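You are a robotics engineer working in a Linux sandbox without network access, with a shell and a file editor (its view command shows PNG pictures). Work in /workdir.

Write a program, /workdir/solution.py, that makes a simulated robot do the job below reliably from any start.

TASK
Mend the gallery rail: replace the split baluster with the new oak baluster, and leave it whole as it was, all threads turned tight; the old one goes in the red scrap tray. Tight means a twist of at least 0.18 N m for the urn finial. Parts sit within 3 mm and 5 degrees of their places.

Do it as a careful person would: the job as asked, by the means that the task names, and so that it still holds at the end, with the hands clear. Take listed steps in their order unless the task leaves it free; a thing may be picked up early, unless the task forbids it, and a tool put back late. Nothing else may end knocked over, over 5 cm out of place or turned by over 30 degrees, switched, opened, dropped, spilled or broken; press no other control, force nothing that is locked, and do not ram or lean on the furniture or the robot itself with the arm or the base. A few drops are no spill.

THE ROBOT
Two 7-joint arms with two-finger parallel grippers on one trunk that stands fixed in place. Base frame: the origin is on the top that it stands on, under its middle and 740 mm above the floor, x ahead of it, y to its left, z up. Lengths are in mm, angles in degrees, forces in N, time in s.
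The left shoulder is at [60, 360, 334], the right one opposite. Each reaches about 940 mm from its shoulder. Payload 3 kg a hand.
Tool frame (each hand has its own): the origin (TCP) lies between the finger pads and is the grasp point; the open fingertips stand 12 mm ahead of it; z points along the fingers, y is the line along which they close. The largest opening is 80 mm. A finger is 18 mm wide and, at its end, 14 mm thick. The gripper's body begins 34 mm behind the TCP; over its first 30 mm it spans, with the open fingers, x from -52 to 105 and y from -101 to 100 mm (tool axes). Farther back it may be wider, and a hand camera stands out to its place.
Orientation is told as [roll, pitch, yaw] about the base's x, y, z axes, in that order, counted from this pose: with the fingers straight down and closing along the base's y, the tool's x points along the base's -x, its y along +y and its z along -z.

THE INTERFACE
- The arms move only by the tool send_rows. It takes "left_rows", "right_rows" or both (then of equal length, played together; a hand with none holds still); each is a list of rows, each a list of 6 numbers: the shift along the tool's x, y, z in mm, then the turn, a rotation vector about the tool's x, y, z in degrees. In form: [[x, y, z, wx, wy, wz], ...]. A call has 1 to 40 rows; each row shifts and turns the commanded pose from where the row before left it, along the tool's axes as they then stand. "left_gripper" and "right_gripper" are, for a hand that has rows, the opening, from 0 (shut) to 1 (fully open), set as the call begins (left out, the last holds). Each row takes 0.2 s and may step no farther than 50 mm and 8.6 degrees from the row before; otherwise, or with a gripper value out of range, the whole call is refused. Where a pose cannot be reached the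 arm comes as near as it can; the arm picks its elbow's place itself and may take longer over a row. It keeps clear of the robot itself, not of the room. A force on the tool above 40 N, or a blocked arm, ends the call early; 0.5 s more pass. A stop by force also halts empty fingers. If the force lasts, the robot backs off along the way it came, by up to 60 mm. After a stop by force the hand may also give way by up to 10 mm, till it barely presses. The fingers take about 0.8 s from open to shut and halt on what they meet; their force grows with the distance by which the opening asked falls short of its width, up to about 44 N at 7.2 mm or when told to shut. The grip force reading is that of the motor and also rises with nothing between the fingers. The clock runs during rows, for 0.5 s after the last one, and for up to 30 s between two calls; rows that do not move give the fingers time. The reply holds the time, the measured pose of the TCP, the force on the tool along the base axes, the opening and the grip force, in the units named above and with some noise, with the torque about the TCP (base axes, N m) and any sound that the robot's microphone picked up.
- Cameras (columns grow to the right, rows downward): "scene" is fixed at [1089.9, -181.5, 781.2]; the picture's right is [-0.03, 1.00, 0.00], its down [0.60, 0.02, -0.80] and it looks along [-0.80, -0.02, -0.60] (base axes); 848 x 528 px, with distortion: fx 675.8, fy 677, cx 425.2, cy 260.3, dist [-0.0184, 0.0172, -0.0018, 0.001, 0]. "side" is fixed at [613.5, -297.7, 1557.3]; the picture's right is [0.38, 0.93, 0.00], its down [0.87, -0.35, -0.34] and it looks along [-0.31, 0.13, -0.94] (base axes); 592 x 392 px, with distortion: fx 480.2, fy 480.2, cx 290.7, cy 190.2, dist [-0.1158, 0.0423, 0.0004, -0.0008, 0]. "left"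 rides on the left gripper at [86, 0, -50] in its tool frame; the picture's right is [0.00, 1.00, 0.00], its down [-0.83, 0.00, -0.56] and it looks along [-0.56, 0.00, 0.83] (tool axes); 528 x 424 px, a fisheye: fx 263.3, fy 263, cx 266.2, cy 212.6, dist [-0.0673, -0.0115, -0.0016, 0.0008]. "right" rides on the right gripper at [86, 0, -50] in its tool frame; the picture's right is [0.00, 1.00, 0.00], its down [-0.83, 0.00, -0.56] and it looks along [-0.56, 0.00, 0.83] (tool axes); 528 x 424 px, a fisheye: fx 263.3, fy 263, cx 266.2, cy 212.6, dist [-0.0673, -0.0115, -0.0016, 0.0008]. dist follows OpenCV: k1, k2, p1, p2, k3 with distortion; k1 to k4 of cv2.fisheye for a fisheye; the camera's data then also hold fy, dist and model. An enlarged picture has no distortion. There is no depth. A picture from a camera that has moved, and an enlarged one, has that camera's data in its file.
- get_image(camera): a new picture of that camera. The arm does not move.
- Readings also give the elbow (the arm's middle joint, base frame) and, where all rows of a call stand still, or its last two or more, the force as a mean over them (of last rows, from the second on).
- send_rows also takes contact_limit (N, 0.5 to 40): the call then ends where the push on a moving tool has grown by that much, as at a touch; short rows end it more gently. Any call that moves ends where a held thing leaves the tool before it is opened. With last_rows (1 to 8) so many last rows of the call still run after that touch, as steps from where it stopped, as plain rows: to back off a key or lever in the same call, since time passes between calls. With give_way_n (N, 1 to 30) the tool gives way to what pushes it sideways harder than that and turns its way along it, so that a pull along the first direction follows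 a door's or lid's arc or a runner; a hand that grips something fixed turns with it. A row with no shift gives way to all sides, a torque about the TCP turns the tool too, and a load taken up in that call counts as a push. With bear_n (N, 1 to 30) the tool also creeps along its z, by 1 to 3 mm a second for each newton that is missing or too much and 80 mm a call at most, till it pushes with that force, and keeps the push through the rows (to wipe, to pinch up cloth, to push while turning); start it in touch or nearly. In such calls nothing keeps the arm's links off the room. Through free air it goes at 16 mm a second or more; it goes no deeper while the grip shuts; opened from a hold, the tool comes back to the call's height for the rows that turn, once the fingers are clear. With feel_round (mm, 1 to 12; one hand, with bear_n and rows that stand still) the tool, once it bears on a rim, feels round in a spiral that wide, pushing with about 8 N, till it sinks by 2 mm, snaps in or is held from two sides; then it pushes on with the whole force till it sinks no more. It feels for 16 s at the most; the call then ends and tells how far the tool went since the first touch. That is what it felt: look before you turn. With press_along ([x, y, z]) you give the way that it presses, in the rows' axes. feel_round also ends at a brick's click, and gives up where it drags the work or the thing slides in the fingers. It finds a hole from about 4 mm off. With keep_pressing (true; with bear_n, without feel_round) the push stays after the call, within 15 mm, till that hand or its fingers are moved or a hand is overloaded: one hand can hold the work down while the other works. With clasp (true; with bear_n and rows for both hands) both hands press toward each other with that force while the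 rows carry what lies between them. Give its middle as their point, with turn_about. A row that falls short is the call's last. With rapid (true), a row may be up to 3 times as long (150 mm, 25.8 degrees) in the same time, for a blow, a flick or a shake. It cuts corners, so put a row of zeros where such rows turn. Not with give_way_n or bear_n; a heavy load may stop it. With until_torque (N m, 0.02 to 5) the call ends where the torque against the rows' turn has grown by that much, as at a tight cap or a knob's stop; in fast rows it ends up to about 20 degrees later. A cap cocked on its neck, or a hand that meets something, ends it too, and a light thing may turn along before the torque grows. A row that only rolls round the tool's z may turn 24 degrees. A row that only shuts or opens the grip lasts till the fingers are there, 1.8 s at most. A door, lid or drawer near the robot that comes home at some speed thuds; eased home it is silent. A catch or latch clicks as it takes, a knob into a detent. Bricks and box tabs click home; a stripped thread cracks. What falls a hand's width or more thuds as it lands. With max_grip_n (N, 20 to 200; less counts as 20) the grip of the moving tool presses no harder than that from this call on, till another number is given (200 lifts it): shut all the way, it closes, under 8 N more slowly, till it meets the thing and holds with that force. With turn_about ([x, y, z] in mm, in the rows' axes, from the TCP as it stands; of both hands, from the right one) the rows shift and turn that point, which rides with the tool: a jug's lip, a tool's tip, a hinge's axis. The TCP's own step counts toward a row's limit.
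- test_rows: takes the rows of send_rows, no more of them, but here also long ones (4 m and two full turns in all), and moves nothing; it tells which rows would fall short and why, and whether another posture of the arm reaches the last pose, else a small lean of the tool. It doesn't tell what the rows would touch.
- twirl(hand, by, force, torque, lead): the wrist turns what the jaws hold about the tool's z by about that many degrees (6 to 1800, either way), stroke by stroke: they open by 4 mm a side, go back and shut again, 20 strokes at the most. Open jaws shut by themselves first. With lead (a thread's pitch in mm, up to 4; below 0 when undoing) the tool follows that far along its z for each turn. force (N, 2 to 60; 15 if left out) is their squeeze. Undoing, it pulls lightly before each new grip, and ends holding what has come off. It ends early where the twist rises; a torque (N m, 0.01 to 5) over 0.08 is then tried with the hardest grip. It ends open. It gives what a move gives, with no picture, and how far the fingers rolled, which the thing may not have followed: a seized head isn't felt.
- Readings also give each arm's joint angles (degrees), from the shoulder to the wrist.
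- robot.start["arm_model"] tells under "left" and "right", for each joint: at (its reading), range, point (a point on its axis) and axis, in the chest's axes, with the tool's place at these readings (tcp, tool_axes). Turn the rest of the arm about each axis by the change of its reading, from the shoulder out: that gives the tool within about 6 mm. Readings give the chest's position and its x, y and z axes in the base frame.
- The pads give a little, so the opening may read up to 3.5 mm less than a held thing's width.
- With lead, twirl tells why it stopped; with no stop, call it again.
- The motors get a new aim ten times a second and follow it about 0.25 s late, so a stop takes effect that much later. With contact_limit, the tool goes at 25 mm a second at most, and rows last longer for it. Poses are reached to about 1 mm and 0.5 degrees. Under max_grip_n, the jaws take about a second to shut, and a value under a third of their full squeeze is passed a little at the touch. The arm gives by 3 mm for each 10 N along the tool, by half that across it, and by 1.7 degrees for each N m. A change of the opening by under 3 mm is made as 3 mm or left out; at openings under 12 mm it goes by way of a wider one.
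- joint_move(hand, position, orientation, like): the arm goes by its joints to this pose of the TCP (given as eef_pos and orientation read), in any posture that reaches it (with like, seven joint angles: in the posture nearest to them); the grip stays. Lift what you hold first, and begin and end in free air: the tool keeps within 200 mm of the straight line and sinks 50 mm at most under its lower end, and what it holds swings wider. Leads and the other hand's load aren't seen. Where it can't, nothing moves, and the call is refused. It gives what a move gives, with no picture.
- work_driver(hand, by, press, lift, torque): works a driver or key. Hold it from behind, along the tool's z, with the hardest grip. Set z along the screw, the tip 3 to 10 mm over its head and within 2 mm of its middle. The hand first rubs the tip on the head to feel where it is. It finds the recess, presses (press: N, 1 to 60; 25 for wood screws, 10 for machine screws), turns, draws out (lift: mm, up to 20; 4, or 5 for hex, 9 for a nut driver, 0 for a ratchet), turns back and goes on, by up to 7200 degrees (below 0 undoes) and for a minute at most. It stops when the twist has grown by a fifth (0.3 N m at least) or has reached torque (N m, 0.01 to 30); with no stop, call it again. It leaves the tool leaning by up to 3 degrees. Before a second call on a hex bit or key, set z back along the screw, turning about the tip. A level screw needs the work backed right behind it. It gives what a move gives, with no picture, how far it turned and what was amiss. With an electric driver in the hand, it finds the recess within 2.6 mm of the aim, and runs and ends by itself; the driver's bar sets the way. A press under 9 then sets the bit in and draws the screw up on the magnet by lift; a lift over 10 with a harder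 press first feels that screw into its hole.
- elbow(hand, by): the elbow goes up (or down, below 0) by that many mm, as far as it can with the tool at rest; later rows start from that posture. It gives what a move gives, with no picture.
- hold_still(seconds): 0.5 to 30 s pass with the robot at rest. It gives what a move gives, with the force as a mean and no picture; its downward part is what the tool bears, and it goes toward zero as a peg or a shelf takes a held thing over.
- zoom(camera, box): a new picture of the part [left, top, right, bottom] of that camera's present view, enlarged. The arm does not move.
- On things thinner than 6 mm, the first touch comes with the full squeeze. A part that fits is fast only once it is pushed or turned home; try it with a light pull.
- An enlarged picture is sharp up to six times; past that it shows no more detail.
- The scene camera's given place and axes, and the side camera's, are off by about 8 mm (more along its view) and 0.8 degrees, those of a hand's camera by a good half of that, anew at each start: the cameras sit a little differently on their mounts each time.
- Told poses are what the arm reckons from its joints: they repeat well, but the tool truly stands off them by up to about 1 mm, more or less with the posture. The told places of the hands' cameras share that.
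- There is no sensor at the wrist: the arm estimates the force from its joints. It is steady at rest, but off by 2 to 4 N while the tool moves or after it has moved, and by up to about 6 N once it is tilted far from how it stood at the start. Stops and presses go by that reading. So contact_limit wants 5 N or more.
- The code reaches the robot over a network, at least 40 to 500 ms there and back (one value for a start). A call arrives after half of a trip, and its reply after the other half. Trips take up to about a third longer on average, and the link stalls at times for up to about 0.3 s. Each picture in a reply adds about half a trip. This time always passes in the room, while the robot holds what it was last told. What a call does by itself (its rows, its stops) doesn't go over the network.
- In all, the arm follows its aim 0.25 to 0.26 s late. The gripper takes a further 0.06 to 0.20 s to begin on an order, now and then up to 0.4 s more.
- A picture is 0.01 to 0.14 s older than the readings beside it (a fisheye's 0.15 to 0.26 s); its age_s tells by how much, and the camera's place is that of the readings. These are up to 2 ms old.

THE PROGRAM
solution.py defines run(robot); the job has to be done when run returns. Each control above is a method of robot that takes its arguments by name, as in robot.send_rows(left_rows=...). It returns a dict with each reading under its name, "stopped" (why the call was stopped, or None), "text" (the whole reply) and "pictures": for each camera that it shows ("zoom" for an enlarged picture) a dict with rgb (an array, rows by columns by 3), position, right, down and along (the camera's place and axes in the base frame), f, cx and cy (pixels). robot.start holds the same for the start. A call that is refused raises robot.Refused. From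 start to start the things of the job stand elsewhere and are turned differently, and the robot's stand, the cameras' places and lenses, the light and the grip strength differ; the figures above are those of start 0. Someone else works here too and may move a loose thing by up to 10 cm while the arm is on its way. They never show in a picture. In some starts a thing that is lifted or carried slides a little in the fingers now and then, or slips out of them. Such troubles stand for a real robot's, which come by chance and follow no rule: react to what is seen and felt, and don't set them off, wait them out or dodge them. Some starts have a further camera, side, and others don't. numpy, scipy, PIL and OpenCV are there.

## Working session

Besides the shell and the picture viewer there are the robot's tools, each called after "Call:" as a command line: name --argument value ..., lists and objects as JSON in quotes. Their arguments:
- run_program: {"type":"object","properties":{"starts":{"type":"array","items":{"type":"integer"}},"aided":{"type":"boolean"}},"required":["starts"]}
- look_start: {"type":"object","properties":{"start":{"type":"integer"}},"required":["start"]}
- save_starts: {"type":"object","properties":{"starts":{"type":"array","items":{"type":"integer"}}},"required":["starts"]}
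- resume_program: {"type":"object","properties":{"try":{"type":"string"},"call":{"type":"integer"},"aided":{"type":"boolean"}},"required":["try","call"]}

Start 0 reads:
time_s: 0.0
left_eef_pos: [408.7, 37.2, 449.0]
left_orientation: [0.0, 0.0, 0.0]
left_contact_force: [0.0, 0.0, 0.0]
left_moment: [0.0, 0.0, 0.0]
left_gripper_width: 79.9
left_grip_force: 0.2
left_joint angles: [33.0, -15.8, 8.6, 118.4, 2.4, 77.2, 40.7]
left_elbow: [46.8, 354.1, 660.1]
right_eef_pos: [491.7, -467.0, 431.7]
right_orientation: [0.0, 0.0, 0.0]
right_contact_force: [0.0, 0.0, 0.0]
right_moment: [0.0, 0.0, 0.0]
right_gripper_width: 79.9
right_grip_force: 0.1
right_joint angles: [-11.2, -20.9, -2.3, 125.9, -0.9, 75.0, -13.2]
right_elbow: [23.9, -355.9, 659.0]
chest position: [0.0, -0.1, 334.0]
chest axes: [[1.0, 0.0, 0.0], [0.0, 1.0, 0.0], [0.0, 0.0, 1.0]]
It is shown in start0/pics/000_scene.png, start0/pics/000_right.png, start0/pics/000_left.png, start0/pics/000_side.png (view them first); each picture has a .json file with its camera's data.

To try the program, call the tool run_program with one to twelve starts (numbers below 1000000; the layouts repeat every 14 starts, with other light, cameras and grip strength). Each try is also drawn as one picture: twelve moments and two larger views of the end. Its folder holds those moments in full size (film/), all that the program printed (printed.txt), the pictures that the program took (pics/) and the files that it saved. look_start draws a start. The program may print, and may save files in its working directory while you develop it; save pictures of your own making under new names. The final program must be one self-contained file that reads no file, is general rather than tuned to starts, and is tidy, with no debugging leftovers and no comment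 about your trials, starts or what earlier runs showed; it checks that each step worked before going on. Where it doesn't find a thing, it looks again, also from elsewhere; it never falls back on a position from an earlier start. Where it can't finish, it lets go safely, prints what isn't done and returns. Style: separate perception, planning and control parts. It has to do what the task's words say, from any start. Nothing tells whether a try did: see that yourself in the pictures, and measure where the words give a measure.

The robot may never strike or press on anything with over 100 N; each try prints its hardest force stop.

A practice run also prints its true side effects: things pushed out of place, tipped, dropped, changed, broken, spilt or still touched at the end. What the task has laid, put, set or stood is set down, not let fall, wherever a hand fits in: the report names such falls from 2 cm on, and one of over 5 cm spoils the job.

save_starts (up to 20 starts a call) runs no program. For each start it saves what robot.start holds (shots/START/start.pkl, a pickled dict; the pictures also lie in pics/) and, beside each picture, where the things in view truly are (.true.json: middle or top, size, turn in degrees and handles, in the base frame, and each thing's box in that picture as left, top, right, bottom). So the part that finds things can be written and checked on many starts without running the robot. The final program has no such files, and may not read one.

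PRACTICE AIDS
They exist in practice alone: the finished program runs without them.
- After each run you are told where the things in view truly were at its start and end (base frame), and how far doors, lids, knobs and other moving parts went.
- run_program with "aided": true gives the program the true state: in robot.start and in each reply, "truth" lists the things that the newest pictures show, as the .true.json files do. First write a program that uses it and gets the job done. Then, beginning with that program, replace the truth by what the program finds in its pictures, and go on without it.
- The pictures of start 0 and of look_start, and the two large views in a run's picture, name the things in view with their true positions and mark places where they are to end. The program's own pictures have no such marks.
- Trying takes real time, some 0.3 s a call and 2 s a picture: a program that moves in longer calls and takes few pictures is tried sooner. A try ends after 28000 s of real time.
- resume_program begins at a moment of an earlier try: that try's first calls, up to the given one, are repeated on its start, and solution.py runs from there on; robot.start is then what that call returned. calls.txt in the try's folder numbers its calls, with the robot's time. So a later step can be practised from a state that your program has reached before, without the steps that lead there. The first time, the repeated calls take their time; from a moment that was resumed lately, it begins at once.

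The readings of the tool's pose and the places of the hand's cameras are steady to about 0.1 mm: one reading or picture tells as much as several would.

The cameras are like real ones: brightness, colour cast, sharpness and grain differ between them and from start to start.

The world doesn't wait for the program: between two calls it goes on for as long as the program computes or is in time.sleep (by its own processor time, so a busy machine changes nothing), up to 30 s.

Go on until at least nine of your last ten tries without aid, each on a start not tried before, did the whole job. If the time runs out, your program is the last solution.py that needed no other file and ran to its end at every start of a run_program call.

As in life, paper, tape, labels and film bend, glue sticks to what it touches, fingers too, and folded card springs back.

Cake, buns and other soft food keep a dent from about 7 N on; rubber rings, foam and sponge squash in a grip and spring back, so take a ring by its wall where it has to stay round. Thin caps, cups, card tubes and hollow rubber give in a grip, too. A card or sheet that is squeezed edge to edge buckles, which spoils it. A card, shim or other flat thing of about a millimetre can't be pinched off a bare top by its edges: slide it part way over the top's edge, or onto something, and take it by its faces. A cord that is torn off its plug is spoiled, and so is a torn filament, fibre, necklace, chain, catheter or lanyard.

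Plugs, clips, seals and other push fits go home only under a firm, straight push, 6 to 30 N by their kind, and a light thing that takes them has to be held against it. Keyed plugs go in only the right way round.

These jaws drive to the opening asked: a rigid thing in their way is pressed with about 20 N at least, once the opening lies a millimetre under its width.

```bash
cd /workdir; ls -laR . | head -50; for f in start0/pics/*.json; do echo $f; cat $f; echo; done; nproc; python3 -V; pip list 2>/dev/null
```

```text
.:
total 16
drwxr-xr-x  4 agent agent 4096 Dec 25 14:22 .
drwxr-xr-x 22 root  root  4096 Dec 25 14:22 ..
drwxr-xr-x  2 agent agent 4096 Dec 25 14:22 pics
drwxr-xr-x  3 agent agent 4096 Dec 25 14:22 start0

./pics:
total 8
drwxr-xr-x 2 agent agent 4096 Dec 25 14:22 .
drwxr-xr-x 4 agent agent 4096 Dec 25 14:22 ..

./start0:
total 12
drwxr-xr-x 3 agent agent 4096 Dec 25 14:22 .
drwxr-xr-x 4 agent agent 4096 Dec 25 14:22 ..
drwxr-xr-x 2 agent agent 4096 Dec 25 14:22 pics

./start0/pics:
total 1748
drwxr-xr-x 2 agent agent   4096 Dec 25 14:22 .
drwxr-xr-x 3 agent agent   4096 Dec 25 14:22 ..
-rw-r--r-- 1 agent agent    270 Jan  1  1970 000_left.json
-rw-r--r-- 1 agent agent 322021 Jan  1  1970 000_left.png
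-rw-r--r-- 1 agent agent    269 Jan  1  1970 000_right.json
-rw-r--r-- 1 agent agent 314950 Jan  1  1970 000_right.png
-rw-r--r-- 1 agent agent    274 Jan  1  1970 000_scene.json
-rw-r--r-- 1 agent agent 737213 Jan  1  1970 000_scene.png
-rw-r--r-- 1 agent agent    274 Jan  1  1970 000_side.json
-rw-r--r-- 1 agent agent 387019 Jan  1  1970 000_side.png
start0/pics/000_left.json
{"position": [322.8, 37.7, 498.5], "right": [0.0007, 1.0, -0.001], "down": [0.8267, -0.0001, 0.5626], "along": [0.5626, -0.0012, -0.8267], "f": 263.3, "cx": 266.2, "cy": 212.6, "fy": 263.0, "dist": [-0.0673, -0.0115, -0.0016, 0.0008], "model": "fisheye", "age_s": 0.165}
start0/pics/000_right.json
{"position": [407.4, -467.1, 483.5], "right": [0.0, 1.0, -0.0012], "down": [0.8267, 0.0007, 0.5626], "along": [0.5626, -0.0011, -0.8267], "f": 263.3, "cx": 266.2, "cy": 212.6, "fy": 263.0, "dist": [-0.0673, -0.0115, -0.0016, 0.0008], "model": "fisheye", "age_s": 0.187}
start0/pics/000_scene.json
{"position": [1089.9, -181.5, 781.2], "right": [-0.028, 0.9996, 0.0], "down": [0.6022, 0.0169, -0.7982], "along": [-0.7979, -0.0223, -0.6024], "f": 675.8, "cx": 425.2, "cy": 260.3, "fy": 677.0, "dist": [-0.0184, 0.0172, -0.0018, 0.001, 0], "model": "radial", "age_s": 0.064}
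start0/pics/000_side.json
{"position": [613.5, -297.7, 1557.3], "right": [0.3755, 0.9268, 0.0], "down": [0.8719, -0.3533, -0.339], "along": [-0.3142, 0.1273, -0.9408], "f": 480.2, "cx": 290.7, "cy": 190.2, "fy": 480.2, "dist": [-0.1158, 0.0423, 0.0004, -0.0008, 0], "model": "radial", "age_s": 0.084}
2
Python 3.13.15
```

View /workdir/start0/pics/000_scene.png

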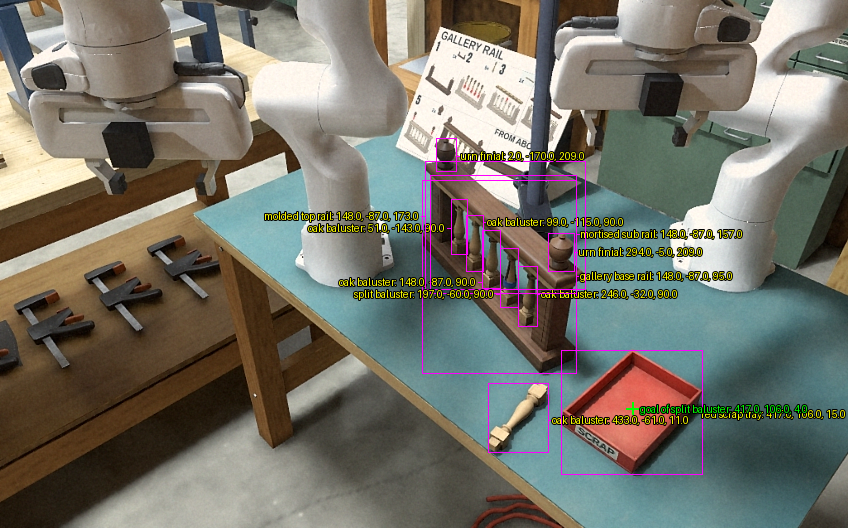

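View /workdir/start0/pics/000_right.png

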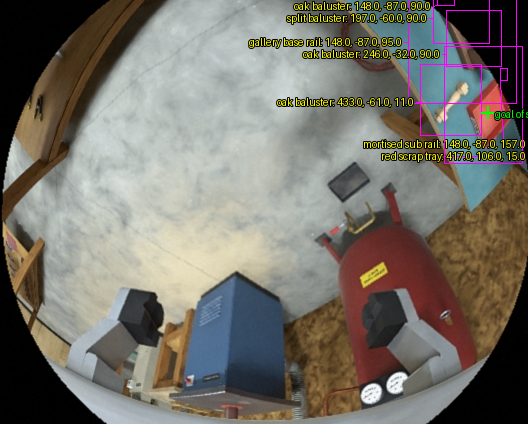

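View /workdir/start0/pics/000_left.png

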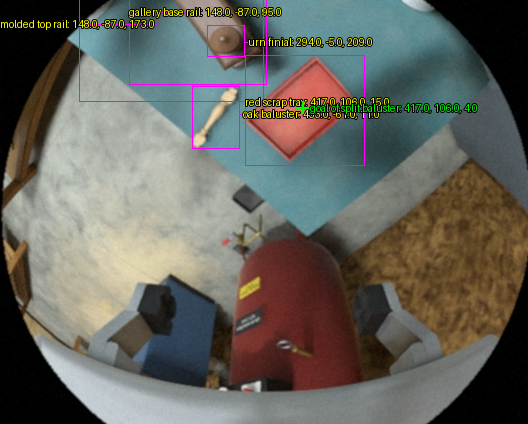

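View /workdir/start0/pics/000_side.png

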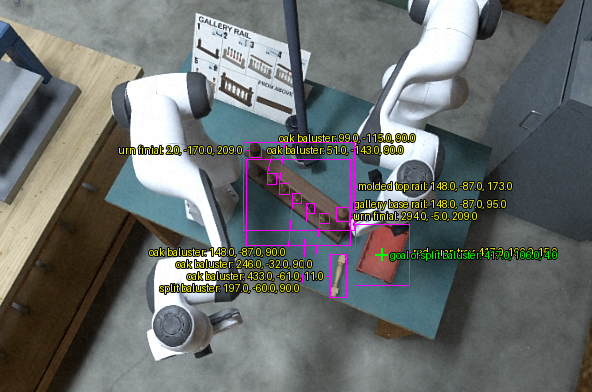

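Call:
save_starts --starts '[0,1,2,3,4,5,6,7,8,9,10,11,12,13]'

```text
shots/0: start.pkl, pics/000_scene.true.json, pics/000_right.true.json, pics/000_left.true.json, pics/000_side.true.json
shots/1: start.pkl, pics/000_scene.true.json, pics/000_right.true.json, pics/000_left.true.json, pics/000_side.true.json
shots/2: start.pkl, pics/000_scene.true.json, pics/000_right.true.json, pics/000_left.true.json, pics/000_side.true.json
shots/3: start.pkl, pics/000_scene.true.json, pics/000_right.true.json, pics/000_left.true.json, pics/000_side.true.json
shots/4: start.pkl, pics/000_scene.true.json, pics/000_right.true.json, pics/000_left.true.json, pics/000_side.true.json
shots/5: start.pkl, pics/000_scene.true.json, pics/000_right.true.json, pics/000_left.true.json, pics/000_side.true.json
shots/6: start.pkl, pics/000_scene.true.json, pics/000_right.true.json, pics/000_left.true.json, pics/000_side.true.json
shots/7: start.pkl, pics/000_scene.true.json, pics/000_right.true.json, pics/000_left.true.json, pics/000_side.true.json
shots/8: start.pkl, pics/000_scene.true.json, pics/000_right.true.json, pics/000_left.true.json, pics/000_side.true.json
shots/9: start.pkl, pics/000_scene.true.json, pics/000_right.true.json, pics/000_left.true.json, pics/000_side.true.json
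shots/10: start.pkl, pics/000_scene.true.json, pics/000_right.true.json, pics/000_left.true.json, pics/000_side.true.json
shots/11: start.pkl, pics/000_scene.true.json, pics/000_right.true.json, pics/000_left.true.json, pics/000_side.true.json
shots/12: start.pkl, pics/000_scene.true.json, pics/000_right.true.json, pics/000_left.true.json, pics/000_side.true.json
shots/13: start.pkl, pics/000_scene.true.json, pics/000_right.true.json, pics/000_left.true.json, pics/000_side.true.json
```

```bash
cd /workdir; ls -R shots/0 shots/1; cat shots/0/pics/000_scene.true.json; echo; python3 -c "
import pickle
d=pickle.load(open('shots/0/start.pkl','rb'))
for k,v in d.items():
    if k=='pictures':
        for c,p in v.items(): print(c,{a:(b.shape if a=='rgb' else b) for a,b in p.items()})
    else: print(k,':',v)
"; python3 -c "import cv2,scipy,numpy,PIL;print(cv2.__version__,scipy.__version__,numpy.__version__,PIL.__version__)"; python3 -c "import matplotlib"; free -g
```

```text
shots/0:
pics
start.pkl

shots/0/pics:
000_left.json
000_left.png
000_left.true.json
000_right.json
000_right.png
000_right.true.json
000_scene.json
000_scene.png
000_scene.true.json
000_side.json
000_side.png
000_side.true.json

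shots/1:
pics
start.pkl

shots/1/pics:
000_left.json
000_left.png
000_left.true.json
000_right.json
000_right.png
000_right.true.json
000_scene.json
000_scene.png
000_scene.true.json
000_side.json
000_side.png
000_side.true.json
{"time_s": 0.0, "things": [{"name": "gallery base rail", "centre": [148.0, -87.0, 95.0], "size": [400.0, 68.0, 189.0], "yaw": 29.0, "tilt": 0, "foot_top_z": [0.0, 189.0], "box": [422, 180, 576, 373]}, {"name": "oak baluster", "centre": [51.0, -143.0, 90.0], "size": [22.0, 22.0, 142.0], "yaw": 29.0, "tilt": 0, "foot_top_z": [19.0, 161.0], "box": [451, 199, 467, 254]}, {"name": "oak baluster", "centre": [99.0, -115.0, 90.0], "size": [22.0, 22.0, 142.0], "yaw": 29.0, "tilt": 0, "foot_top_z": [19.0, 161.0], "box": [466, 215, 483, 271]}, {"name": "oak baluster", "centre": [148.0, -87.0, 90.0], "size": [22.0, 22.0, 142.0], "yaw": 29.0, "tilt": 0, "foot_top_z": [19.0, 161.0], "box": [482, 230, 500, 288]}, {"name": "oak baluster", "centre": [433.0, -61.0, 11.0], "size": [22.0, 22.0, 142.0], "yaw": 53.0, "tilt": 90, "foot_top_z": [0.0, 22.0], "box": [488, 383, 548, 452]}, {"name": "oak baluster", "centre": [246.0, -32.0, 90.0], "size": [22.0, 22.0, 142.0], "yaw": 29.0, "tilt": 0, "foot_top_z": [19.0, 161.0], "box": [518, 266, 537, 326]}, {"name": "mortised sub rail", "centre": [148.0, -87.0, 157.0], "size": [380.0, 40.0, 14.0], "yaw": 29.0, "tilt": 0, "foot_top_z": [150.0, 164.0], "box": [430, 175, 576, 293]}, {"name": "molded top rail", "centre": [148.0, -87.0, 173.0], "size": [394.0, 51.0, 18.0], "yaw": 29.0, "tilt": 0, "foot_top_z": [164.0, 182.0], "box": [425, 161, 585, 289]}, {"name": "urn finial", "centre": [2.0, -170.0, 209.0], "size": [34.0, 34.0, 55.0], "yaw": 29.0, "tilt": 0, "foot_top_z": [182.0, 237.0], "box": [436, 138, 456, 171]}, {"name": "urn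 finial", "centre": [294.0, -5.0, 209.0], "size": [34.0, 34.0, 55.0], "yaw": 29.0, "tilt": 0, "foot_top_z": [182.0, 237.0], "box": [548, 233, 574, 271]}, {"name": "split baluster", "centre": [197.0, -60.0, 90.0], "size": [22.0, 22.0, 142.0], "yaw": 29.0, "tilt": 0, "foot_top_z": [19.0, 161.0], "box": [500, 248, 518, 307]}, {"name": "red scrap tray", "top": [417.0, 106.0, 4.0], "size": [110.0, 170.0], "yaw": 45.0}, {"name": "red scrap tray", "centre": [417.0, 106.0, 15.0], "size": [120.0, 180.0, 30.0], "yaw": 45.0, "tilt": 0, "foot_top_z": [0.0, 30.0], "box": [561, 350, 702, 474]}]}
stopped : None
text : time_s: 0.0
left_eef_pos: [408.7, 37.2, 449.0]
left_orientation: [0.0, 0.0, 0.0]
left_contact_force: [0.0, 0.0, 0.0]
left_moment: [0.0, 0.0, 0.0]
left_gripper_width: 79.9
left_grip_force: 0.2
left_joint angles: [33.0, -15.8, 8.6, 118.4, 2.4, 77.2, 40.7]
left_elbow: [46.8, 354.1, 660.1]
right_eef_pos: [491.7, -467.0, 431.7]
right_orientation: [0.0, 0.0, 0.0]
right_contact_force: [0.0, 0.0, 0.0]
right_moment: [0.0, 0.0, 0.0]
right_gripper_width: 79.9
right_grip_force: 0.1
right_joint angles: [-11.2, -20.9, -2.3, 125.9, -0.9, 75.0, -13.2]
right_elbow: [23.9, -355.9, 659.0]
chest position: [0.0, -0.1, 334.0]
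chest axes: [[1.0, 0.0, 0.0], [0.0, 1.0, 0.0], [0.0, 0.0, 1.0]]
time_s : 0.0
left_eef_pos : [408.7, 37.2, 449.0]
left_orientation : [0.0, 0.0, 0.0]
left_contact_force : [0.0, 0.0, 0.0]
left_moment : [0.0, 0.0, 0.0]
left_gripper_width : 79.9
left_grip_force : 0.2
left_joint angles : [33.0, -15.8, 8.6, 118.4, 2.4, 77.2, 40.7]
left_elbow : [46.8, 354.1, 660.1]
right_eef_pos : [491.7, -467.0, 431.7]
right_orientation : [0.0, 0.0, 0.0]
right_contact_force : [0.0, 0.0, 0.0]
right_moment : [0.0, 0.0, 0.0]
right_gripper_width : 79.9
right_grip_force : 0.1
right_joint angles : [-11.2, -20.9, -2.3, 125.9, -0.9, 75.0, -13.2]
right_elbow : [23.9, -355.9, 659.0]
chest position : [0.0, -0.1, 334.0]
chest axes : [[1.0, 0.0, 0.0], [0.0, 1.0, 0.0], [0.0, 0.0, 1.0]]
scene {'position': array([1089.9, -181.5,  781.2]), 'right': array([-0.028 ,  0.9996,  0.    ]), 'down': array([ 0.6022,  0.0169, -0.7982]), 'along': array([-0.7979, -0.0223, -0.6024]), 'f': 675.8, 'cx': 425.2, 'cy': 260.3, 'fy': 677.0, 'dist': array([-0.0184,  0.0172, -0.0018,  0.001 ,  0.    ]), 'model': 'radial', 'age_s': 0.064, 'rgb': (528, 848, 3)}
right {'position': array([ 407.4, -467.1,  483.5]), 'right': array([ 0.    ,  1.    , -0.0012]), 'down': array([8.267e-01, 7.000e-04, 5.626e-01]), 'along': array([ 0.5626, -0.0011, -0.8267]), 'f': 263.3, 'cx': 266.2, 'cy': 212.6, 'fy': 263.0, 'dist': array([-0.0673, -0.0115, -0.0016,  0.0008]), 'model': 'fisheye', 'age_s': 0.187, 'rgb': (424, 528, 3)}
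left {'position': array([322.8,  37.7, 498.5]), 'right': array([ 7.e-04,  1.e+00, -1.e-03]), 'down': array([ 8.267e-01, -1.000e-04,  5.626e-01]), 'along': array([ 0.5626, -0.0012, -0.8267]), 'f': 263.3, 'cx': 266.2, 'cy': 212.6, 'fy': 263.0, 'dist': array([-0.0673, -0.0115, -0.0016,  0.0008]), 'model': 'fisheye', 'age_s': 0.165, 'rgb': (424, 528, 3)}
side {'position': array([ 613.5, -297.7, 1557.3]), 'right': array([0.3755, 0.9268, 0.    ]), 'down': array([ 0.8719, -0.3533, -0.339 ]), 'along': array([-0.3142,  0.1273, -0.9408]), 'f': 480.2, 'cx': 290.7, 'cy': 190.2, 'fy': 480.2, 'dist': array([-0.1158,  0.0423,  0.0004, -0.0008,  0.    ]), 'model': 'radial', 'age_s': 0.084, 'rgb': (392, 592, 3)}
arm_model : {'left': {'at': [33.0, -15.8, 8.62, 118.4, 2.4, 77.24, 40.74], 'range': [[-164.0, 164.0], [-99.0, 99.0], [-164.0, 164.0], [6.0, 174.0], [-164.0, 164.0], [-33.0, 179.0], [-209.0, 119.0]], 'point': [[60.0, 360.0, 0.0], [60.0, 360.0, 0.0], [-12.2, 406.9, 304.1], [46.9, 353.7, 326.3], [342.1, 94.7, 321.9], [342.1, 94.7, 321.9], [408.7, 37.2, 214.9]], 'axis': [[0.0, 0.0, -1.0], [0.5447, 0.8386, 0.0], [0.2284, -0.1483, -0.9622], [0.6595, 0.7506, 0.0408], [-0.7386, 0.6369, 0.2208], [0.653, 0.7573, 0.0], [0.0, 0.0, 1.0]], 'slides': [False, False, False, False, False, False, False], 'tcp': [408.7, 37.2, 114.9], 'tool_axes': [[-1.0, 0.0005, 0.0], [0.0005, 1.0, 0.0], [0.0, 0.0, -1.0]]}, 'right': {'at': [-11.22, -20.9, -2.33, 125.92, -0.88, 74.96, -13.19], 'range': [[-164.0, 164.0], [-99.0, 99.0], [-164.0, 164.0], [6.0, 174.0], [-164.0, 164.0], [-33.0, 179.0], [-209.0, 119.0]], 'point': [[60.0, -360.0, 0.0], [60.0, -360.0, 0.0], [-50.6, -338.1, 295.2], [24.3, -356.3, 324.6], [405.9, -446.9, 304.7], [405.9, -446.9, 304.7], [491.6, -467.0, 197.7]], 'axis': [[0.0, 0.0, 1.0], [0.1946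, 0.9809, 0.0], [-0.3499, 0.0694, 0.9342], [0.2317, 0.9727, 0.0145], [0.9403, -0.2201, -0.2594], [0.2278, 0.9737, -0.0004], [0.0, -0.0004, -1.0]], 'slides': [False, False, False, False, False, False, False], 'tcp': [491.6, -467.1, 97.7], 'tool_axes': [[-1.0, -0.0003, 0.0], [-0.0003, 1.0, -0.0004], [0.0, -0.0004, -1.0]]}}
4.12.0 1.16.1 2.3.5 12.3.0
               total        used        free      shared  buff/cache   available
Mem:               3           0           3           0           0           3
Swap:              0           0           0Traceback (most recent call last):
  File "<string>", line 1, in <module>
    import matplotlib
ModuleNotFoundError: No module named 'matplotlib'
```

```bash
cd /workdir; mkdir -p dev/view; cat > dev/mont.py <<'E'
import sys, numpy as np
from PIL import Image, ImageDraw
def mont(ims, cols, out, labels=None):
    ims=[Image.open(i).convert('RGB') if isinstance(i,str) else (Image.fromarray(i) if isinstance(i,np.ndarray) else i) for i in ims]
    w=max(i.width for i in ims); h=max(i.height for i in ims)
    rows=(len(ims)+cols-1)//cols
    M=Image.new('RGB',(w*cols,h*rows))
    for k,i in enumerate(ims):
        M.paste(i,((k%cols)*w,(k//cols)*h))
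        if labels: ImageDraw.Draw(M).text(((k%cols)*w+3,(k//cols)*h+3),str(labels[k]),fill=(255,255,0))
    M.save(out)
if __name__=='__main__':
    mont(sys.argv[3:],int(sys.argv[1]),sys.argv[2],[s[-28:] for s in sys.argv[3:]])
E
python3 dev/mont.py 2 dev/view/a.png shots/{0,1,2,3}/pics/000_scene.png
python3 dev/mont.py 2 dev/view/b.png shots/{4,5,6,7}/pics/000_scene.png
python3 dev/mont.py 2 dev/view/c.png shots/{8,9,10,11,12,13}/pics/000_scene.png
python3 - <<'E'
import json,pickle
for s in range(14):
    d=pickle.load(open(f'/workdir/shots/{s}/start.pkl','rb'))
    print('==',s,d['left_eef_pos'],d['right_eef_pos'],d['left_orientation'],d['right_orientation'],d['chest position'],list(d['pictures']), d['pictures']['scene']['position'], d['pictures']['scene']['rgb'].shape, d['pictures']['scene']['f'], d['arm_model']['left']['point'][0])
    t=json.load(open(f'/workdir/shots/{s}/pics/000_scene.true.json'))['things']
    for x in t:
        if x['name']=='oak baluster' and x['tilt']==0: continue
        if 'top' in x: continue
        print('   ',x['name'],x['centre'],x['size'],x['yaw'],x['tilt'])
    print('    nbal',sum(x['name']=='oak baluster' and x['tilt']==0 for x in t))
E
```

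```text
== 0 [408.7, 37.2, 449.0] [491.7, -467.0, 431.7] [0.0, 0.0, 0.0] [0.0, 0.0, 0.0] [0.0, -0.1, 334.0] ['scene', 'right', 'left', 'side'] [1089.9 -181.5  781.2] (528, 848, 3) 675.8 [60.0, 360.0, 0.0]
    gallery base rail [148.0, -87.0, 95.0] [400.0, 68.0, 189.0] 29.0 0
    oak baluster [433.0, -61.0, 11.0] [22.0, 22.0, 142.0] 53.0 90
    mortised sub rail [148.0, -87.0, 157.0] [380.0, 40.0, 14.0] 29.0 0
    molded top rail [148.0, -87.0, 173.0] [394.0, 51.0, 18.0] 29.0 0
    urn finial [2.0, -170.0, 209.0] [34.0, 34.0, 55.0] 29.0 0
    urn finial [294.0, -5.0, 209.0] [34.0, 34.0, 55.0] 29.0 0
    split baluster [197.0, -60.0, 90.0] [22.0, 22.0, 142.0] 29.0 0
    red scrap tray [417.0, 106.0, 15.0] [120.0, 180.0, 30.0] 45.0 0
    nbal 4
== 1 [576.3, 39.1, 412.7] [395.9, -395.7, 435.1] [0.0, 0.0, 0.0] [0.0, 0.1, 0.0] [-0.0, 0.0, 334.1] ['scene', 'right', 'left', 'side'] [-462.5 -120.6  952. ] (528, 848, 3) 417.3 [60.0, 360.0, 0.0]
    gallery base rail [148.0, -90.0, 95.0] [400.0, 68.0, 189.0] 36.0 0
    oak baluster [400.0, -70.0, 11.0] [22.0, 22.0, 142.0] 53.0 90
    mortised sub rail [148.0, -90.0, 157.0] [380.0, 40.0, 14.0] 36.0 0
    molded top rail [148.0, -90.0, 173.0] [394.0, 51.0, 18.0] 36.0 0
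    urn finial [12.0, -189.0, 209.0] [34.0, 34.0, 55.0] 36.0 0
    urn finial [284.0, 8.0, 209.0] [34.0, 34.0, 55.0] 36.0 0
    split baluster [193.0, -58.0, 90.0] [22.0, 22.0, 142.0] 36.0 0
    red scrap tray [417.0, 106.0, 15.0] [120.0, 180.0, 30.0] 45.0 0
    nbal 4
== 2 [610.3, 122.9, 407.7] [694.5, -360.1, 389.8] [0.0, 0.0, 0.0] [0.0, 0.0, 0.0] [0.0, -0.1, 334.0] ['scene', 'right', 'left', 'side'] [286.8 979.4 843.5] (528, 848, 3) 658.9 [60.0, 360.0, 0.0]
    gallery base rail [208.0, -79.0, 95.0] [400.0, 68.0, 189.0] 109.0 0
    oak baluster [349.0, 163.0, 11.0] [22.0, 22.0, 142.0] 98.0 90
    mortised sub rail [208.0, -79.0, 157.0] [380.0, 40.0, 14.0] 109.0 0
    molded top rail [208.0, -79.0, 173.0] [394.0, 51.0, 18.0] 109.0 0
    urn finial [262.0, -238.0, 209.0] [34.0, 34.0, 55.0] 109.0 0
    urn finial [154.0, 80.0, 209.0] [34.0, 34.0, 55.0] 109.0 0
    split baluster [190.0, -26.0, 90.0] [22.0, 22.0, 142.0] 109.0 0
    nbal 4
== 3 [543.0, 70.6, 380.9] [694.4, -360.1, 389.4] [0.0, 0.0, 0.0] [0.0, 0.0, 0.0] [0.2, -0.1, 334.0] ['scene', 'right', 'left', 'side'] [ 607.5  837.5 1228.9] (528, 848, 3) 697.9 [60.0, 360.0, 0.0]
    gallery base rail [169.0, -109.0, 95.0] [400.0, 68.0, 189.0] 91.0 0
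    oak baluster [295.0, 123.0, 11.0] [22.0, 22.0, 142.0] 108.0 90
    mortised sub rail [169.0, -109.0, 157.0] [380.0, 40.0, 14.0] 91.0 0
    molded top rail [169.0, -109.0, 173.0] [394.0, 51.0, 18.0] 91.0 0
    urn finial [172.0, -277.0, 209.0] [34.0, 34.0, 55.0] 91.0 0
    urn finial [166.0, 59.0, 209.0] [34.0, 34.0, 55.0] 91.0 0
    split baluster [168.0, -53.0, 90.0] [22.0, 22.0, 142.0] 91.0 0
    nbal 4
== 4 [531.6, -1.4, 400.8] [694.4, -360.1, 389.6] [0.0, 0.0, 0.0] [0.0, 0.0, 0.0] [-0.1, 0.2, 333.9] ['scene', 'right', 'left', 'side'] [-462.9 -169.9  952.1] (528, 848, 3) 426.6 [60.0, 360.0, 0.0]
    gallery base rail [143.0, -78.0, 95.0] [400.0, 68.0, 189.0] 59.0 0
    oak baluster [381.0, -102.0, 11.0] [22.0, 22.0, 142.0] 34.0 90
    mortised sub rail [143.0, -78.0, 157.0] [380.0, 40.0, 14.0] 59.0 0
    molded top rail [143.0, -78.0, 173.0] [394.0, 51.0, 18.0] 59.0 0
    urn finial [55.0, -222.0, 209.0] [34.0, 34.0, 55.0] 59.0 0
    urn finial [230.0, 65.0, 209.0] [34.0, 34.0, 55.0] 59.0 0
    split baluster [172.0, -31.0, 90.0] [22.0, 22.0, 142.0] 59.0 0
    red scrap tray [417.0, 106.0, 15.0] [120.0, 180.0, 30.0] 45.0 0
    nbal 4
== 5 [529.7, 93.0, 403.7] [421.9, -318.2, 383.9] [0.0, 0.1, 0.0] [-0.1, 0.2, -0.1] [0.0, -0.1, 334.1] ['scene', 'right', 'left', 'side'] [1685.7   23.  1114.1] (528, 848, 3) 697.9 [60.0, 360.0, 0.0]
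    gallery base rail [136.0, -48.0, 95.0] [400.0, 68.0, 189.0] 54.0 0
    oak baluster [383.0, -30.0, 11.0] [22.0, 22.0, 142.0] 15.0 90
    mortised sub rail [136.0, -48.0, 157.0] [380.0, 40.0, 14.0] 54.0 0
    molded top rail [136.0, -48.0, 173.0] [394.0, 51.0, 18.0] 54.0 0
    urn finial [38.0, -184.0, 209.0] [34.0, 34.0, 55.0] 54.0 0
    urn finial [234.0, 89.0, 209.0] [34.0, 34.0, 55.0] 54.0 0
    split baluster [168.0, -2.0, 90.0] [22.0, 22.0, 142.0] 54.0 0
    red scrap tray [417.0, 177.0, 15.0] [120.0, 180.0, 30.0] 45.0 0
    nbal 4
== 6 [535.2, 185.4, 430.1] [538.2, -270.3, 410.3] [0.0, 0.0, 0.0] [0.0, 0.0, 0.0] [0.0, 0.1, 334.0] ['scene', 'right', 'left', 'side'] [853.3  78.3 982.6] (528, 848, 3) 563.2 [60.0, 360.0, 0.0]
    gallery base rail [154.0, -28.0, 95.0] [400.0, 68.0, 189.0] 35.0 0
    oak baluster [418.0, 15.0, 11.0] [22.0, 22.0, 142.0] 53.0 90
    mortised sub rail [154.0, -28.0, 157.0] [380.0, 40.0, 14.0] 35.0 0
    molded top rail [154.0, -28.0, 173.0] [394.0, 51.0, 18.0] 35.0 0
    urn finial [17.0, -125.0, 209.0] [34.0, 34.0, 55.0] 35.0 0
    urn finial [291.0, 69.0, 209.0] [34.0, 34.0, 55.0] 35.0 0
    split baluster [200.0, 5.0, 90.0] [22.0, 22.0, 142.0] 35.0 0
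    red scrap tray [417.0, 177.0, 15.0] [120.0, 180.0, 30.0] 45.0 0
    nbal 4
== 7 [530.9, 394.6, 443.5] [551.7, -131.9, 467.6] [0.0, 0.0, 0.0] [0.0, 0.0, 0.0] [0.1, 0.1, 334.2] ['scene', 'right', 'left', 'side'] [1412.    13.8 1582.6] (528, 848, 3) 697.9 [60.0, 360.0, 0.0]
    gallery base rail [258.0, 57.0, 95.0] [400.0, 68.0, 189.0] 47.0 0
    oak baluster [451.0, 34.0, 11.0] [22.0, 22.0, 142.0] 58.0 90
    mortised sub rail [258.0, 57.0, 157.0] [380.0, 40.0, 14.0] 47.0 0
    molded top rail [258.0, 57.0, 173.0] [394.0, 51.0, 18.0] 47.0 0
    urn finial [144.0, -66.0, 209.0] [34.0, 34.0, 55.0] 47.0 0
    urn finial [373.0, 180.0, 209.0] [34.0, 34.0, 55.0] 47.0 0
    split baluster [297.0, 98.0, 90.0] [22.0, 22.0, 142.0] 47.0 0
    nbal 4
== 8 [485.3, 200.1, 456.7] [597.6, -205.6, 445.1] [0.0, -0.1, 0.0] [0.0, 0.0, 0.0] [0.2, -0.0, 334.0] ['scene', 'right', 'left', 'side'] [970.6 109.7 981.5] (528, 848, 3) 519.2 [60.0, 360.0, 0.0]
    gallery base rail [265.0, -17.0, 95.0] [400.0, 68.0, 189.0] 46.0 0
    oak baluster [517.0, 95.0, 11.0] [22.0, 22.0, 142.0] 38.0 90
    mortised sub rail [265.0, -17.0, 157.0] [380.0, 40.0, 14.0] 46.0 0
    molded top rail [265.0, -17.0, 173.0] [394.0, 51.0, 18.0] 46.0 0
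    urn finial [149.0, -139.0, 209.0] [34.0, 34.0, 55.0] 46.0 0
    urn finial [381.0, 104.0, 209.0] [34.0, 34.0, 55.0] 46.0 0
    split baluster [304.0, 23.0, 90.0] [22.0, 22.0, 142.0] 46.0 0
    nbal 4
== 9 [563.3, -17.1, 370.8] [694.6, -360.8, 389.1] [0.0, 0.0, -0.1] [0.1, 0.1, -0.1] [0.0, 0.1, 334.2] ['scene', 'right', 'left', 'side'] [  332.4 -1328.4  1056.1] (528, 848, 3) 697.9 [60.0, 360.0, 0.0]
    gallery base rail [121.0, -100.0, 95.0] [400.0, 68.0, 189.0] 45.0 0
    oak baluster [383.0, -63.0, 11.0] [22.0, 22.0, 142.0] 42.0 90
    mortised sub rail [121.0, -100.0, 157.0] [380.0, 40.0, 14.0] 45.0 0
    molded top rail [121.0, -100.0, 173.0] [394.0, 51.0, 18.0] 45.0 0
    urn finial [2.0, -219.0, 209.0] [34.0, 34.0, 55.0] 45.0 0
    urn finial [240.0, 19.0, 209.0] [34.0, 34.0, 55.0] 45.0 0
    split baluster [161.0, -60.0, 90.0] [22.0, 22.0, 142.0] 45.0 0
    red scrap tray [417.0, 106.0, 15.0] [120.0, 180.0, 30.0] 45.0 0
    nbal 4
== 10 [483.1, -38.7, 446.9] [396.9, -429.4, 386.5] [0.0, 0.0, -0.2] [0.0, 0.1, 0.0] [-0.1, -0.1, 333.9] ['scene', 'right', 'left', 'side'] [-103.1  -12.5  876.4] (528, 848, 3) 424.0 [60.0, 360.0, 0.0]
    gallery base rail [131.0, -81.0, 95.0] [400.0, 68.0, 189.0] 50.0 0
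    oak baluster [375.0, -84.0, 11.0] [22.0, 22.0, 142.0] 29.0 90
    mortised sub rail [131.0, -81.0, 157.0] [380.0, 40.0, 14.0] 50.0 0
    molded top rail [131.0, -81.0, 173.0] [394.0, 51.0, 18.0] 50.0 0
    urn finial [24.0, -210.0, 209.0] [34.0, 34.0, 55.0] 50.0 0
    urn finial [239.0, 48.0, 209.0] [34.0, 34.0, 55.0] 50.0 0
    split baluster [167.0, -38.0, 90.0] [22.0, 22.0, 142.0] 50.0 0
    nbal 4
== 11 [535.0, 136.7, 456.7] [694.6, -360.1, 389.5] [0.0, 0.0, -0.2] [0.0, 0.0, 0.0] [-0.1, 0.0, 334.0] ['scene', 'right', 'left', 'side'] [ 463.7 -863.3  899.2] (528, 848, 3) 697.9 [60.0, 360.0, 0.0]
    gallery base rail [199.0, -58.0, 95.0] [400.0, 68.0, 189.0] 84.0 0
    oak baluster [348.0, 144.0, 11.0] [22.0, 22.0, 142.0] 100.0 90
    mortised sub rail [199.0, -58.0, 157.0] [380.0, 40.0, 14.0] 84.0 0
    molded top rail [199.0, -58.0, 173.0] [394.0, 51.0, 18.0] 84.0 0
    urn finial [181.0, -225.0, 209.0] [34.0, 34.0, 55.0] 84.0 0
    urn finial [217.0, 109.0, 209.0] [34.0, 34.0, 55.0] 84.0 0
    split baluster [205.0, -3.0, 90.0] [22.0, 22.0, 142.0] 84.0 0
    nbal 4
== 12 [594.8, 328.2, 432.2] [592.3, -113.0, 379.8] [0.0, 0.0, 0.0] [0.0, 0.0, 0.0] [0.1, 0.1, 334.1] ['scene', 'right', 'left', 'side'] [1765.   111.4 1166.6] (528, 848, 3) 697.9 [60.0, 360.0, 0.0]
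    gallery base rail [210.0, 4.0, 95.0] [400.0, 68.0, 189.0] 41.0 0
    oak baluster [502.0, 92.0, 11.0] [22.0, 22.0, 142.0] 56.0 90
    mortised sub rail [210.0, 4.0, 157.0] [380.0, 40.0, 14.0] 41.0 0
    molded top rail [210.0, 4.0, 173.0] [394.0, 51.0, 18.0] 41.0 0
    urn finial [84.0, -107.0, 209.0] [34.0, 34.0, 55.0] 41.0 0
    urn finial [336.0, 115.0, 209.0] [34.0, 34.0, 55.0] 41.0 0
    split baluster [252.0, 41.0, 90.0] [22.0, 22.0, 142.0] 41.0 0
    red scrap tray [488.0, 247.0, 15.0] [120.0, 180.0, 30.0] 45.0 0
    nbal 4
== 13 [531.3, 41.5, 371.6] [384.7, -426.0, 453.8] [0.0, 0.0, 0.0] [0.0, 0.0, 0.0] [-0.1, -0.1, 334.0] ['scene', 'right', 'left', 'side'] [-102.9  -24.2  879.2] (528, 848, 3) 413.8 [60.0, 360.0, 0.0]
    gallery base rail [151.0, -89.0, 95.0] [400.0, 68.0, 189.0] 43.0 0
    oak baluster [372.0, -55.0, 11.0] [22.0, 22.0, 142.0] 83.0 90
    mortised sub rail [151.0, -89.0, 157.0] [380.0, 40.0, 14.0] 43.0 0
    molded top rail [151.0, -89.0, 173.0] [394.0, 51.0, 18.0] 43.0 0
    urn finial [28.0, -204.0, 209.0] [34.0, 34.0, 55.0] 43.0 0
    urn finial [273.0, 26.0, 209.0] [34.0, 34.0, 55.0] 43.0 0
    split baluster [191.0, -50.0, 90.0] [22.0, 22.0, 142.0] 43.0 0
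    red scrap tray [417.0, 106.0, 15.0] [120.0, 180.0, 30.0] 45.0 0
    nbal 4
```

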